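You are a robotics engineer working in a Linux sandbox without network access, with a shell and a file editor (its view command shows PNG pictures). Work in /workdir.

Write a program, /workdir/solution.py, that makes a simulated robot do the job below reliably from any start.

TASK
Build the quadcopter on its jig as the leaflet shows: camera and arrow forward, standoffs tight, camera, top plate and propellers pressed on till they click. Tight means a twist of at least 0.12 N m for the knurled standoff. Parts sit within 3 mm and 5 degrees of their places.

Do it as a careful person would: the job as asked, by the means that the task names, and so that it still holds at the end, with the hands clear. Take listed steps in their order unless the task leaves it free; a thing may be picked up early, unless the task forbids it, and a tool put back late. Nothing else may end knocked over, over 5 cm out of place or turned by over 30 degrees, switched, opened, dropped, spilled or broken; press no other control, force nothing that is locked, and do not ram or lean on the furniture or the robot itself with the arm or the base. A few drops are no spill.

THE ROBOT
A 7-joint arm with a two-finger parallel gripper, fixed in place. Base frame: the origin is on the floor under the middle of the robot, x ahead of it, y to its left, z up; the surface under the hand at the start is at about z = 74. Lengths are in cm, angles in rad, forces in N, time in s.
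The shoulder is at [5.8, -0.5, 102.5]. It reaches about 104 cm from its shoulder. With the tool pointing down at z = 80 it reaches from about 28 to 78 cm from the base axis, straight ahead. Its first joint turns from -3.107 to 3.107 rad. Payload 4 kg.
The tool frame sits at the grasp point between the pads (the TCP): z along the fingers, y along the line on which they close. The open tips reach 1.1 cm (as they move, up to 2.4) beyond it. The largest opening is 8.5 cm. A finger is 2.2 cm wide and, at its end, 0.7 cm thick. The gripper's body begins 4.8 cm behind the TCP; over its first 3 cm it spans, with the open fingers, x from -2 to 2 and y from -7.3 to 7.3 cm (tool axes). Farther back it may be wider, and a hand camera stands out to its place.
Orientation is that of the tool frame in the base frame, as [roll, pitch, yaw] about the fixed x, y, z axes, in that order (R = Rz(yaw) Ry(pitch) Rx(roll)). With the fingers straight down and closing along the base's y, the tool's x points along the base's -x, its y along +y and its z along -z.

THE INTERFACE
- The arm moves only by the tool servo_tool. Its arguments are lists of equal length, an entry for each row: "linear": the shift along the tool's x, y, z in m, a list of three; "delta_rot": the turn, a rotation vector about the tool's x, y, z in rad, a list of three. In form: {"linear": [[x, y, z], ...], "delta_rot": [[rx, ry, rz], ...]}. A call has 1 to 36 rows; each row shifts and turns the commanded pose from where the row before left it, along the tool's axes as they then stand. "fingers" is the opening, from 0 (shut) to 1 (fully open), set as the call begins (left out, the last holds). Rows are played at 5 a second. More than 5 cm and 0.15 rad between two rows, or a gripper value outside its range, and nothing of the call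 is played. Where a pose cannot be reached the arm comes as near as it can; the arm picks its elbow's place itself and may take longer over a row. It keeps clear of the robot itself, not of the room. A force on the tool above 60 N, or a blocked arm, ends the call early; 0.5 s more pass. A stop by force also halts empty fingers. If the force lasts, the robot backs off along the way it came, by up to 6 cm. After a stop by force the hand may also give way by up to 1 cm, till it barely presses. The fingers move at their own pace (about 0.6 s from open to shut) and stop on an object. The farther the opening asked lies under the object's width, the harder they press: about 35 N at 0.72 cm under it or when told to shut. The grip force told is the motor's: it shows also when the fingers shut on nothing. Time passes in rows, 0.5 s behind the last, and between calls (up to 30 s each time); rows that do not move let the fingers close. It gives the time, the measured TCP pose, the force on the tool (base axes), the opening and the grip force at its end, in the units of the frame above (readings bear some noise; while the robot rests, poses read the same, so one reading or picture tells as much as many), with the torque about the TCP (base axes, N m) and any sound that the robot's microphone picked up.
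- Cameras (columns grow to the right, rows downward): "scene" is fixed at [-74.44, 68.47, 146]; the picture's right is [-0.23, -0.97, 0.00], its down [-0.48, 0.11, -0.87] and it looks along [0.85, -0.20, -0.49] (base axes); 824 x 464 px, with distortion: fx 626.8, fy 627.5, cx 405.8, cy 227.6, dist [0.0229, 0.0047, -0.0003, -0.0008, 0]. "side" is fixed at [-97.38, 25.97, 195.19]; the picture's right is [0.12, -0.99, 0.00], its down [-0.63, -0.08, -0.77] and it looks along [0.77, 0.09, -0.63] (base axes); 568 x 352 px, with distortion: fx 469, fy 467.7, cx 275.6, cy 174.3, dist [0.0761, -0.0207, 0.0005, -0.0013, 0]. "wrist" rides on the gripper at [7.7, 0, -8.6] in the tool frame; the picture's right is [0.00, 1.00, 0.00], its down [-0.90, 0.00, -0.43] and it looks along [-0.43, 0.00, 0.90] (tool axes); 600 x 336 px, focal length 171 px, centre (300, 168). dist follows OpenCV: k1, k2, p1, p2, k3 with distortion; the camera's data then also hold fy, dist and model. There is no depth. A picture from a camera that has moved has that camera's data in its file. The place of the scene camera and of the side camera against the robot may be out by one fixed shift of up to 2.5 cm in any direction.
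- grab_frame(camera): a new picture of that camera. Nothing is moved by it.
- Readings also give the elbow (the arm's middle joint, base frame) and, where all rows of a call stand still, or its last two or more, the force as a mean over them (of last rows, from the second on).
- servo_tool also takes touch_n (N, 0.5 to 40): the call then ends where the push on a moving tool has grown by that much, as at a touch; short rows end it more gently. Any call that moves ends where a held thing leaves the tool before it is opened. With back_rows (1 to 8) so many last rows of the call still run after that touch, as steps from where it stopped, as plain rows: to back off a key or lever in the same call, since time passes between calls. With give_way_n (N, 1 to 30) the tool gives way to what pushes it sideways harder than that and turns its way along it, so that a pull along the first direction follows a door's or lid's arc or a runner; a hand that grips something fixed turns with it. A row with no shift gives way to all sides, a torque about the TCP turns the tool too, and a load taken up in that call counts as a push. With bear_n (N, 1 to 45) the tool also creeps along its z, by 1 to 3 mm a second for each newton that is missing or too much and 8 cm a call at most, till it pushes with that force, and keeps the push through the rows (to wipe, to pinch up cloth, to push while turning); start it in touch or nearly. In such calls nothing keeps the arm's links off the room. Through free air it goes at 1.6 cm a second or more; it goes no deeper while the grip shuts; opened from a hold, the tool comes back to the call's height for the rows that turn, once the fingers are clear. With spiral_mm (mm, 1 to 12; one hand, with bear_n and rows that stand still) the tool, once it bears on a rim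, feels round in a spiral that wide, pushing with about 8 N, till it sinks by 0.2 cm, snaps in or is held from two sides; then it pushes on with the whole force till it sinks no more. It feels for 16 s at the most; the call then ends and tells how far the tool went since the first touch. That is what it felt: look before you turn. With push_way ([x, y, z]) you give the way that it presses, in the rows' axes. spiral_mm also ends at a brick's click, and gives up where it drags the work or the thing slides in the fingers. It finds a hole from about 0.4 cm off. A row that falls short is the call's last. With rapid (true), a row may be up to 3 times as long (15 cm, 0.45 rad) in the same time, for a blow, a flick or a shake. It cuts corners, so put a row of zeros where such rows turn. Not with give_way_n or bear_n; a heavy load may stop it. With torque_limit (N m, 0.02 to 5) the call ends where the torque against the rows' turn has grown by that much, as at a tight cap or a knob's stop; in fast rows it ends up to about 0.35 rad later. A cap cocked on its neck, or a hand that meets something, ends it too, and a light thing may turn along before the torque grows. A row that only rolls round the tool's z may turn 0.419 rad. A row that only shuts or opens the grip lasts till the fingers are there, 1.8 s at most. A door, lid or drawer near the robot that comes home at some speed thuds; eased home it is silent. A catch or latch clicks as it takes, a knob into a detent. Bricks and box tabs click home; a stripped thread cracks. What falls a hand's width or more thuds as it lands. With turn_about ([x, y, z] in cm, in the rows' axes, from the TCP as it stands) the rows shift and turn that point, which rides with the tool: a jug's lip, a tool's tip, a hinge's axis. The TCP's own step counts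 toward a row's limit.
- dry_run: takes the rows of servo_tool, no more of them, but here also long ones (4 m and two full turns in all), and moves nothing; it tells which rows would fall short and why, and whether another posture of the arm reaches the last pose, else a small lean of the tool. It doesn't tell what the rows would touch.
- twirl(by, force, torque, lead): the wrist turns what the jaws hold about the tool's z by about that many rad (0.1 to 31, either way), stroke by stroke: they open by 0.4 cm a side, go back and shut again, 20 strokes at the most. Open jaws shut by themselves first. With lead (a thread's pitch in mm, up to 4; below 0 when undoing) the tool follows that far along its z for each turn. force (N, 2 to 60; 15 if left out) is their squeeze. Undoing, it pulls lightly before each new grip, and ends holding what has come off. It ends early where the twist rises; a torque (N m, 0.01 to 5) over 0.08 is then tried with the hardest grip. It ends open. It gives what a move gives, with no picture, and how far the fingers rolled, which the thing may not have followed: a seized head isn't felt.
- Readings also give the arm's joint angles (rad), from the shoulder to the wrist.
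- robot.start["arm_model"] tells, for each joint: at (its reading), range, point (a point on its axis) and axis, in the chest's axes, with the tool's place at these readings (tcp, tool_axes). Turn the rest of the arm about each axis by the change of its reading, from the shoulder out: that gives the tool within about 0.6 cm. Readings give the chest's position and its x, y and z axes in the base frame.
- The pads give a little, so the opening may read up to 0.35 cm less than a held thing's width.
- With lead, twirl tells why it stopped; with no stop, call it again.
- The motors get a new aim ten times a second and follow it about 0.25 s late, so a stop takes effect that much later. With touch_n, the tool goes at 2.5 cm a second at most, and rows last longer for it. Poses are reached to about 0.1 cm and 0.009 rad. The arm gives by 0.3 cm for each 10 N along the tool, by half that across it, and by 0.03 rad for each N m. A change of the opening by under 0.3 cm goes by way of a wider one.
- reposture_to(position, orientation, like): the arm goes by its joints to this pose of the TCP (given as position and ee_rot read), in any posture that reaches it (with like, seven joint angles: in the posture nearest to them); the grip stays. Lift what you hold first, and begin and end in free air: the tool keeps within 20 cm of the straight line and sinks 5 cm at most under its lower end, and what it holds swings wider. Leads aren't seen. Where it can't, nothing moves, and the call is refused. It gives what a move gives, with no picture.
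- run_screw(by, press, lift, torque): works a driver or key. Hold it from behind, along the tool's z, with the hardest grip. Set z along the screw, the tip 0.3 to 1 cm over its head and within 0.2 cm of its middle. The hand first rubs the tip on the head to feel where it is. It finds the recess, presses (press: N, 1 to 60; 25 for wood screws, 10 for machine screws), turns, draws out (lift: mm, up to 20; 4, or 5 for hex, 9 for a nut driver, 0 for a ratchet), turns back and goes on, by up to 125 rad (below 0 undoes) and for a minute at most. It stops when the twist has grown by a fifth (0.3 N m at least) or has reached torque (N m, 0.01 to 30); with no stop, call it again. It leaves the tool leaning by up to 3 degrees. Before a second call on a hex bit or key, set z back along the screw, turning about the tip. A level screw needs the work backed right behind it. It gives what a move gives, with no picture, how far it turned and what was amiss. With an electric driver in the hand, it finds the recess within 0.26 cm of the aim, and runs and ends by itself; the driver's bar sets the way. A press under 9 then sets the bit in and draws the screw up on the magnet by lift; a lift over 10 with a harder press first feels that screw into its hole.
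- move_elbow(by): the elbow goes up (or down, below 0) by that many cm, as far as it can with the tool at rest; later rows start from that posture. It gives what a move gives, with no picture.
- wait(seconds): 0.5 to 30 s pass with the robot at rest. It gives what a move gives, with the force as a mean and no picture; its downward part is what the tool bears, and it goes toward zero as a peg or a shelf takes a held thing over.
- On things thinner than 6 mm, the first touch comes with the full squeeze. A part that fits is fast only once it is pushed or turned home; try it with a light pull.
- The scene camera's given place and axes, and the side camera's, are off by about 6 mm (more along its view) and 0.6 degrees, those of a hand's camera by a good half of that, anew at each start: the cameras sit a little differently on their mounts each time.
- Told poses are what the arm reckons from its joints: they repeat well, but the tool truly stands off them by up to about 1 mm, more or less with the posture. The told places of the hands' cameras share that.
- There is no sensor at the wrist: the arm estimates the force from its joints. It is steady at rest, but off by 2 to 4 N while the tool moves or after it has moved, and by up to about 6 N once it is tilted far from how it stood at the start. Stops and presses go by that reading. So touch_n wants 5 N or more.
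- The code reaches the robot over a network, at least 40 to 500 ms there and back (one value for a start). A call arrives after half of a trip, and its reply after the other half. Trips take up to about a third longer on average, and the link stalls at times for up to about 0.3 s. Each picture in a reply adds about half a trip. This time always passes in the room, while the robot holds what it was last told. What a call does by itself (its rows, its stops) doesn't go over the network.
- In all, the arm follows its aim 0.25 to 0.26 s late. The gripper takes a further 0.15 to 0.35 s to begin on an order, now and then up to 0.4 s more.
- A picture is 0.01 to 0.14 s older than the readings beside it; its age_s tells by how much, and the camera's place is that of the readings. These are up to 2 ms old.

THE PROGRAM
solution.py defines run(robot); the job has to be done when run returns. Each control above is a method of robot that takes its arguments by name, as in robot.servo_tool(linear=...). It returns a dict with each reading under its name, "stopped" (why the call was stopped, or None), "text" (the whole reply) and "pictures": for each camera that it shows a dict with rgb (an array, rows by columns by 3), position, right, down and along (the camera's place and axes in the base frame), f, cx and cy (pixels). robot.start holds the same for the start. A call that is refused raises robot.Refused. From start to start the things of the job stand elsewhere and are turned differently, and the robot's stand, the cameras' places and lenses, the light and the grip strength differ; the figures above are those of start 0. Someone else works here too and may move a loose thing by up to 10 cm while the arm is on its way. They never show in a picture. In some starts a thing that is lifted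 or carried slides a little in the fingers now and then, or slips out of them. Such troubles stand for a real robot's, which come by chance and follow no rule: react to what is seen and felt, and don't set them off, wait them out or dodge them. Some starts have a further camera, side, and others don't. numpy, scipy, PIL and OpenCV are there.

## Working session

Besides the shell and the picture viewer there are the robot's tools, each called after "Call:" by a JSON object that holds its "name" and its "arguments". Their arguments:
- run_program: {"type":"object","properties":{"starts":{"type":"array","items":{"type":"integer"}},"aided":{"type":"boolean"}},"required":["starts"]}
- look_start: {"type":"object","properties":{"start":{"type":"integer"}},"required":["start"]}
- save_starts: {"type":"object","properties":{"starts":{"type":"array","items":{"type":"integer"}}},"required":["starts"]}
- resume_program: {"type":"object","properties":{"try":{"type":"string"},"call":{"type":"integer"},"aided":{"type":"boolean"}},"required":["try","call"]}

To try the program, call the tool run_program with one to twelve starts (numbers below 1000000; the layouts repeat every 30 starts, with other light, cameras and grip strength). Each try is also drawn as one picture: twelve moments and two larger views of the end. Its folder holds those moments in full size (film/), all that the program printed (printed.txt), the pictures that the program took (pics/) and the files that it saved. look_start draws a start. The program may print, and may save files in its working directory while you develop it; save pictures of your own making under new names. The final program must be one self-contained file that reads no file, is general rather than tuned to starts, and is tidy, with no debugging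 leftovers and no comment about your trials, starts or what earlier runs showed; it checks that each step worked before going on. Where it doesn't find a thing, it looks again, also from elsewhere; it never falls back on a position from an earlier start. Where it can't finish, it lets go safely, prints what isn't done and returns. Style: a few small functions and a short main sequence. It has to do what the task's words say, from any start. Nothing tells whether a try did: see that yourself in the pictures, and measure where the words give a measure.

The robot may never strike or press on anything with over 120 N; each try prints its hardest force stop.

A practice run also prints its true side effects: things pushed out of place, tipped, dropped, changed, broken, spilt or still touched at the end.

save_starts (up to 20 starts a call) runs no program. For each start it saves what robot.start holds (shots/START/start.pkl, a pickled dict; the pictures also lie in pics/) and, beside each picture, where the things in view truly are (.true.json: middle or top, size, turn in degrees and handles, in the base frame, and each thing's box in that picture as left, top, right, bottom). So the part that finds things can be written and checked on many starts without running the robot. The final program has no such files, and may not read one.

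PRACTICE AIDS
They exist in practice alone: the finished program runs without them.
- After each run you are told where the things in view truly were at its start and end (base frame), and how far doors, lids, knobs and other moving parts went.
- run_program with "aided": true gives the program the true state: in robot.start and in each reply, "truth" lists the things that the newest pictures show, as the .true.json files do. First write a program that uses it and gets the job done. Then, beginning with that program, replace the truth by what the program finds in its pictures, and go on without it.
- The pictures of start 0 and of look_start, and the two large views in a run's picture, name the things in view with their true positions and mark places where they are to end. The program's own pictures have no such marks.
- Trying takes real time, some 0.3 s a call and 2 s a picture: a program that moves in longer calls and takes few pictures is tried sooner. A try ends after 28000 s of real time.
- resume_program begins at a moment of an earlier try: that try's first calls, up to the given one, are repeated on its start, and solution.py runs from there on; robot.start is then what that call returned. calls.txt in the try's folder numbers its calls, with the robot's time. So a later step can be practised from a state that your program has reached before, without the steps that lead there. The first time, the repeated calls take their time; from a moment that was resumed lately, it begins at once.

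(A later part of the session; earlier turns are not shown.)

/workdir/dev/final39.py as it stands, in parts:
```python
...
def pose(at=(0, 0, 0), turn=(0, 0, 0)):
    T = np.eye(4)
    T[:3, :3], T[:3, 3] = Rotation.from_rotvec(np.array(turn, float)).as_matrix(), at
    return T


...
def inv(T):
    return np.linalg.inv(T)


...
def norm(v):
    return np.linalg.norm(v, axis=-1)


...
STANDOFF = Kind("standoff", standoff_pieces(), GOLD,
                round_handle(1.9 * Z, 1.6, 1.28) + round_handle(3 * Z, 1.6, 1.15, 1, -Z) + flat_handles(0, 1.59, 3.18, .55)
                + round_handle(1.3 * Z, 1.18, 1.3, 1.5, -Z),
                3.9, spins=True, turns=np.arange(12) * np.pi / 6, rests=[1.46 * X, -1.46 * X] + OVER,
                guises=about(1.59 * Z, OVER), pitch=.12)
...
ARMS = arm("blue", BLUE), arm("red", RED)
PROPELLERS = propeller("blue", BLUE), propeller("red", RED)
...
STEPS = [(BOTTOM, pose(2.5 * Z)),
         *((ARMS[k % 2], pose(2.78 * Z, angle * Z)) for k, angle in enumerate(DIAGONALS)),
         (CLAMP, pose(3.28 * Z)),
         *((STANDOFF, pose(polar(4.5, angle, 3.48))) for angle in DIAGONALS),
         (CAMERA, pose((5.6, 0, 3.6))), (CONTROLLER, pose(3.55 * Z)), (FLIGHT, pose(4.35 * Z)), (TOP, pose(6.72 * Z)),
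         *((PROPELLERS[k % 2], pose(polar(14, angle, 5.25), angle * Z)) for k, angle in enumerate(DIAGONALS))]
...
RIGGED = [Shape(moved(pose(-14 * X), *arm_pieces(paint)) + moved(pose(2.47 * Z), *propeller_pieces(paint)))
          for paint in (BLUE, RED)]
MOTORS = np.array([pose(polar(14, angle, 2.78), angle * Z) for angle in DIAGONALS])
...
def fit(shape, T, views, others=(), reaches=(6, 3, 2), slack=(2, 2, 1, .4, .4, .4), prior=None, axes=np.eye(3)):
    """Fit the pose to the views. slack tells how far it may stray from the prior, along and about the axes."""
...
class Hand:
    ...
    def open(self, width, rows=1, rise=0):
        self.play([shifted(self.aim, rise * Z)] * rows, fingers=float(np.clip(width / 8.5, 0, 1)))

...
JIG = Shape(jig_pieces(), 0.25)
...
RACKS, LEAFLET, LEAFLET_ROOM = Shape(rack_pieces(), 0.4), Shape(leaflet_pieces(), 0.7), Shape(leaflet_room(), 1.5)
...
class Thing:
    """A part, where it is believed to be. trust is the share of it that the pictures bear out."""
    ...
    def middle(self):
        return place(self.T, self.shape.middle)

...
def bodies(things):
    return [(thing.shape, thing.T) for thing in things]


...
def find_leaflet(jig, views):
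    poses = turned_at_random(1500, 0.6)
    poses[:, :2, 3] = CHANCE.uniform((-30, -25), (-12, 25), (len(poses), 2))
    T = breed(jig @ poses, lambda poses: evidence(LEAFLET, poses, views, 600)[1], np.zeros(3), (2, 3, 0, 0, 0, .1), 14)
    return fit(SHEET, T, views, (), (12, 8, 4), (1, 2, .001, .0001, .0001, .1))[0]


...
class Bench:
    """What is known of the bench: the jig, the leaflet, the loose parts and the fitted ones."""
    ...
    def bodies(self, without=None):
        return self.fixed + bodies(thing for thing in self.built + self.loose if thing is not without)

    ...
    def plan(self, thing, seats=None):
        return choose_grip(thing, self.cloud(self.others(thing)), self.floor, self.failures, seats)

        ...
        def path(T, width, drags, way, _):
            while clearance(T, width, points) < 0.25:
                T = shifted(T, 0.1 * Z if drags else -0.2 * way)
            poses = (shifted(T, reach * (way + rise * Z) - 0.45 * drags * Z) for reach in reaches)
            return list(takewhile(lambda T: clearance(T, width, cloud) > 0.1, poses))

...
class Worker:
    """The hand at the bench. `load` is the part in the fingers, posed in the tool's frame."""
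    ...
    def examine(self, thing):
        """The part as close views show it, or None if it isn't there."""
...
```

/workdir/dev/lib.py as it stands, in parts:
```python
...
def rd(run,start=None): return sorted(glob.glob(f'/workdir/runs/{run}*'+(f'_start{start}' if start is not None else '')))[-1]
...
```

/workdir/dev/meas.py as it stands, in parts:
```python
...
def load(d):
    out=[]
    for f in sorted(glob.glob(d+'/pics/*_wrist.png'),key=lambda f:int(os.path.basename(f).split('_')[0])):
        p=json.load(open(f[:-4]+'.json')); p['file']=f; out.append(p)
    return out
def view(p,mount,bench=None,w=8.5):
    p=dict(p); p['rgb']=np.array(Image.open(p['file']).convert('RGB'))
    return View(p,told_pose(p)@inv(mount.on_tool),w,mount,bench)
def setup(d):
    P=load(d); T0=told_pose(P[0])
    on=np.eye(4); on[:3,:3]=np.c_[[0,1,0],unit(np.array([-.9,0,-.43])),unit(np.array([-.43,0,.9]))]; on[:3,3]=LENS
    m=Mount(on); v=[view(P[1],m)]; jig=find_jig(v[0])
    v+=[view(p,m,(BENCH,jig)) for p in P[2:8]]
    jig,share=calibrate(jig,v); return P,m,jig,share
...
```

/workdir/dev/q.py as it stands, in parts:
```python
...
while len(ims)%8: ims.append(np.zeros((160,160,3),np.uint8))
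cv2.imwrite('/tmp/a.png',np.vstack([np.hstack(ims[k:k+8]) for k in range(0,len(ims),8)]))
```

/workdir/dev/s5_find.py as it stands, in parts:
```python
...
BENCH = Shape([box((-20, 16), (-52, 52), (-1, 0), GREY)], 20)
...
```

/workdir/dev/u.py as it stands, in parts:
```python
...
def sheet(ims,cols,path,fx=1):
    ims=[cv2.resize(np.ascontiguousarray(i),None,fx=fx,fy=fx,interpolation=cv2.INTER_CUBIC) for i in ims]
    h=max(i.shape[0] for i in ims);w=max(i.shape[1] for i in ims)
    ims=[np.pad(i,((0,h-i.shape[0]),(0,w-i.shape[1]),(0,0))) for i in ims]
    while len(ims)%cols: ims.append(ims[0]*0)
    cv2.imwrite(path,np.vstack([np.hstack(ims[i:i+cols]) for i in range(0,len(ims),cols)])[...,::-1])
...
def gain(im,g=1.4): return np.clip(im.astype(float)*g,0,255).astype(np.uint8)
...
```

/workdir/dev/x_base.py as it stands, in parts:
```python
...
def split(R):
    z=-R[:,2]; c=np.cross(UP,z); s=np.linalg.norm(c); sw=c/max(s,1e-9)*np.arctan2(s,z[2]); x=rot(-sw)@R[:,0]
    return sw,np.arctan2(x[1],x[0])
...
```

```bash
cd /workdir/dev; grep -n "def locate_jig" -A24 s5_find.py; cat > q4.py <<'E'
from meas import *
import meas
d=rd('039',86)
F=sorted(glob.glob(d+'/pics/*_wrist.png'),key=lambda f:int(os.path.basename(f).split('_')[0]))
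def ld(f):
    p=json.load(open(f[:-4]+'.json')); p['file']=f; return p
meas.load=lambda d:[ld(f) for f in F[:40]]
P,m,jig,share=setup(d)
print([int(os.path.basename(p['file']).split('_')[0]) for p in P])
views=[view(p,m,(BENCH,jig)) for p in P[2:23]]
for s in range(12):
    lib.CHANCE=np.random.default_rng(s)
    lf=find_leaflet(jig,views); print('leaflet',fp(lf), fp(inv(jig)@lf))
_,lf,st=pickle.load(open('/tmp/q2.pkl','rb'))
b=Bench(jig,lf); b.built=b.airframe[:9]
vs=[view(ld(d+'/pics/%d_wrist.png'%n),m,(BENCH,jig)) for n in (384,386,388)]
t=Thing(STANDOFF,pose((43.35,78.4,b.floor+.03),.3*Z),1); b.loose=[t]
w=Worker.__new__(Worker); w.bench=b; w.views_of=lambda p:vs; lib.note=lambda *a:print(*a); lib.off_truth=lambda t:''
for s in range(4):
    t=Thing(STANDOFF,pose((43.35,78.4,b.floor+.03),.3*Z),1); b.loose=[t]
    t=w.examine(t); print(fp(t.T),t.trust,b.plan(t).cost,[ (x.kind.name,x.middle.round(1),round(x.trust,2)) for x in b.loose])
E
time OMP_NUM_THREADS=1 timeout 200 python3 q4.py
```

```text
84:def locate_jig(hand):
85-    hand.unfold(0.35)
86-    for radius, azimuth in ((42, .35), (46, .8), (44, -.2), (52, .35), (46, 1.3), (46, -.8)):
87-        hand.go(over(radius, azimuth, 104, 0), fingers=1)
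88-        views = [hand.look()]
89-        jig = find_jig(views[0])
90-        if jig is None:
91-            continue
92-        ahead = bearing(jig @ DOWN)
93-        for roll, lean, z in ((0, -.3, 17), (-1.3, .35, 18), (-2.4, -.45, 13), (0, 0, 13), (1.3, .35, 18), (2.4, -.45, 13)):
94-            hand.go(facing(place(jig, 2.5 * Z), ahead + roll, lean, jig[2, 3] + z))
95-            views.append(hand.look((BENCH, jig)))
96-        jig, share = calibrate(jig, views)
97-        if share > 0.35:
98-            return jig, views
99-        hand.mount.error = np.eye(4)
100-        hand.go(shifted(hand.aim, 15 * Z))
101-    return None, []
[0, 4, 6, 9, 11, 14, 16, 19, 21, 24, 26, 28, 31, 33, 35, 38, 40, 43, 45, 47, 50, 52, 55, 58, 60, 62, 66, 75, 78, 87, 90, 92, 96, 104, 106, 116, 118, 120, 124, 132]
leaflet (54.6 54.3 74.04 y-133 t0) (-15.2 -4.8 0.00 y1 t0)
leaflet (54.6 54.3 74.04 y-133 t0) (-15.2 -4.8 0.00 y1 t0)
leaflet (54.6 54.3 74.04 y-133 t0) (-15.2 -4.8 -0.00 y1 t0)
leaflet (54.6 54.3 74.04 y-133 t0) (-15.2 -4.8 0.00 y1 t0)
leaflet (54.6 54.3 74.04 y-133 t0) (-15.2 -4.8 0.00 y1 t0)
leaflet (54.6 54.3 74.04 y-133 t0) (-15.2 -4.8 0.00 y1 t0)
leaflet (54.6 54.3 74.04 y-133 t0) (-15.2 -4.8 0.00 y1 t0)
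leaflet (54.6 54.3 74.04 y-133 t0) (-15.2 -4.8 0.00 y1 t0)
leaflet (54.6 54.3 74.04 y-133 t0) (-15.2 -4.8 0.00 y1 t0)
leaflet (54.6 54.3 74.04 y-133 t0) (-15.2 -4.8 0.00 y1 t0)
leaflet (54.6 54.3 74.04 y-133 t0) (-15.2 -4.8 0.00 y1 t0)
leaflet (54.6 54.3 74.04 y-133 t0) (-15.2 -4.8 0.00 y1 t0)
 fit standoff (-24.4 -29.8 0.04 y-138 t0) sup 0.88 
(43.4 78.5 74.08 y87 t0) 0.8786175745578969 inf [('standoff', array([43.4, 78.5, 75.7]), np.float64(0.88))]
 fit standoff (-24.4 -29.8 0.04 y141 t0) sup 0.88 
(43.4 78.5 74.08 y6 t0) 0.8786096100081009 2.1327120634721917 [('standoff', array([43.4, 78.5, 75.7]), np.float64(0.88))]
 fit standoff (-24.4 -29.8 0.04 y141 t0) sup 0.88 
(43.4 78.5 74.08 y6 t0) 0.8786096100081009 2.1327120634721917 [('standoff', array([43.4, 78.5, 75.7]), np.float64(0.88))]
 fit standoff (-24.4 -29.8 0.04 y141 t0) sup 0.88 
(43.4 78.5 74.08 y6 t0) 0.8786096100081009 2.1327120634721917 [('standoff', array([43.4, 78.5, 75.7]), np.float64(0.88))]
real	0m10.791s
user	0m10.622s
sys	0m0.164s
```

```bash
cd /workdir/dev; cat > q5.py <<'E'
from meas import *
import meas
ims=[]
for s in [78,79,80,81,82,83,84,85,87,88,89]:
    d=rd('039',s); P,m,jig,share=setup(d)
    air=[Thing(k,jig@T) for k,T in STEPS]
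    core=[(JIG,jig),(RACKS,jig)]+bodies(t for t in air if t.kind not in ARMS+PROPELLERS)
    vs=[view(p,m,(BENCH,jig)) for p in P[-3:]]; M=jig@MOTORS
    R=[fit(sh,T,vs,core,(6,4,3,2),(.1,.1,.01,1e-4,1e-4,.05)) for sh,T in zip(2*RIGGED,M)]
    print(s,'mm',[round(float(norm((T-T0)[:2,3]))*10,1) for (T,_),T0 in zip(R,M)],'support',[round(float(x),2) for _,x in R])
    im=np.ascontiguousarray(gain(vs[1].rgb,1.2)[10:270,130:470]); cv2.putText(im,str(s),(3,16),0,.6,(255,0,255),2); ims.append(im)
ims.append(np.zeros_like(ims[0])); sheet(ims,4,'/tmp/a.png',1)
E
OMP_NUM_THREADS=1 timeout 250 python3 q5.py; cmp ../solution.py final39.py && cmp ../solution.py ../runs/039_start89/solution.py && echo "file is the one that ran"
```

```text
78 mm [0.7, 1.0, 0.4, 1.6] support [0.77, 0.87, 0.87, 0.79]
79 mm [0.8, 1.4, 0.8, 1.3] support [0.77, 0.79, 0.81, 0.75]
80 mm [0.6, 1.3, 1.5, 1.4] support [0.81, 0.86, 0.88, 0.81]
81 mm [1.7, 1.5, 0.6, 1.2] support [0.8, 0.85, 0.9, 0.78]
82 mm [1.0, 0.9, 1.1, 0.7] support [0.79, 0.82, 0.84, 0.66]
83 mm [1.1, 0.6, 0.3, 1.8] support [0.87, 0.9, 0.87, 0.83]
84 mm [1.3, 1.3, 1.1, 0.4] support [0.82, 0.85, 0.86, 0.7]
85 mm [0.7, 1.9, 1.0, 1.1] support [0.84, 0.87, 0.84, 0.69]
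87 mm [0.5, 1.0, 0.5, 1.3] support [0.8, 0.83, 0.81, 0.64]
88 mm [0.6, 0.4, 0.9, 1.6] support [0.75, 0.85, 0.86, 0.8]
89 mm [0.9, 1.4, 0.7, 0.9] support [0.85, 0.89, 0.9, 0.82]
file is the one that ran
```

View /tmp/a.png

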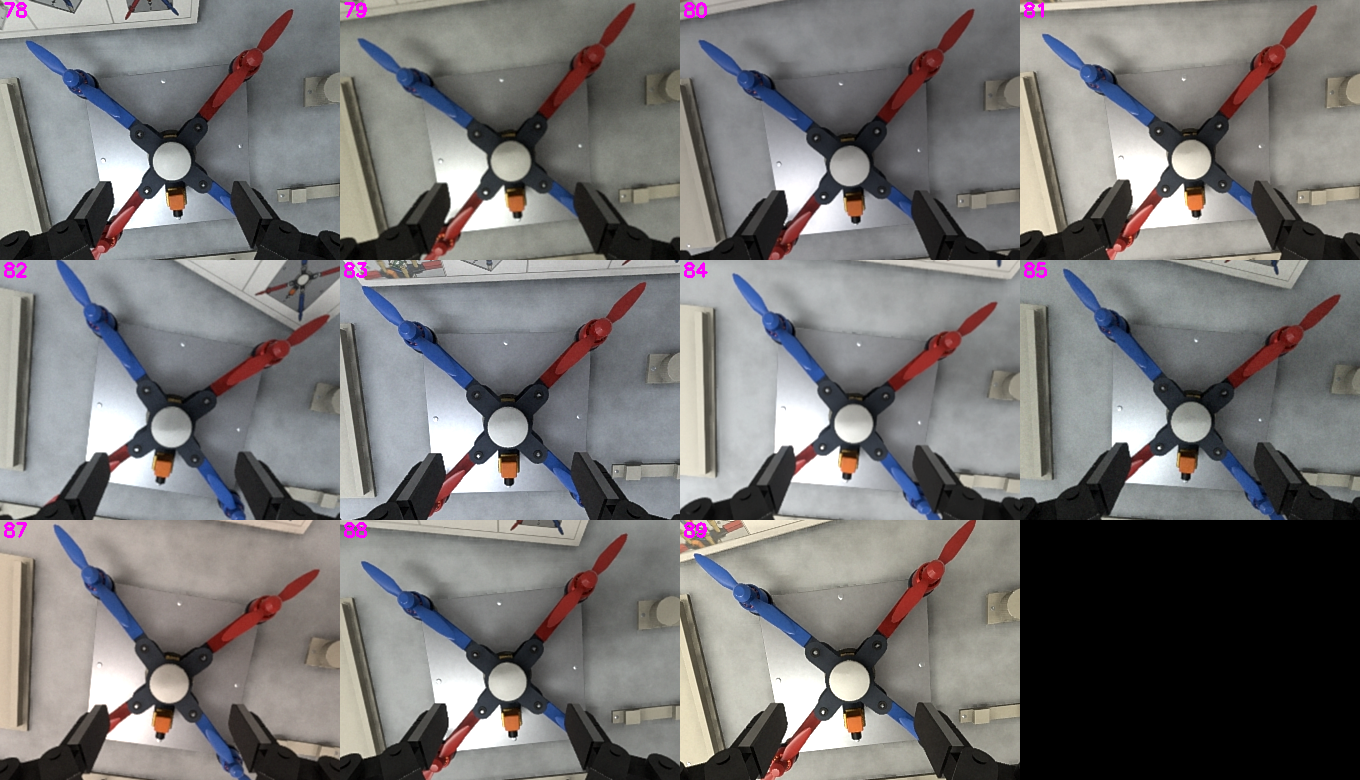

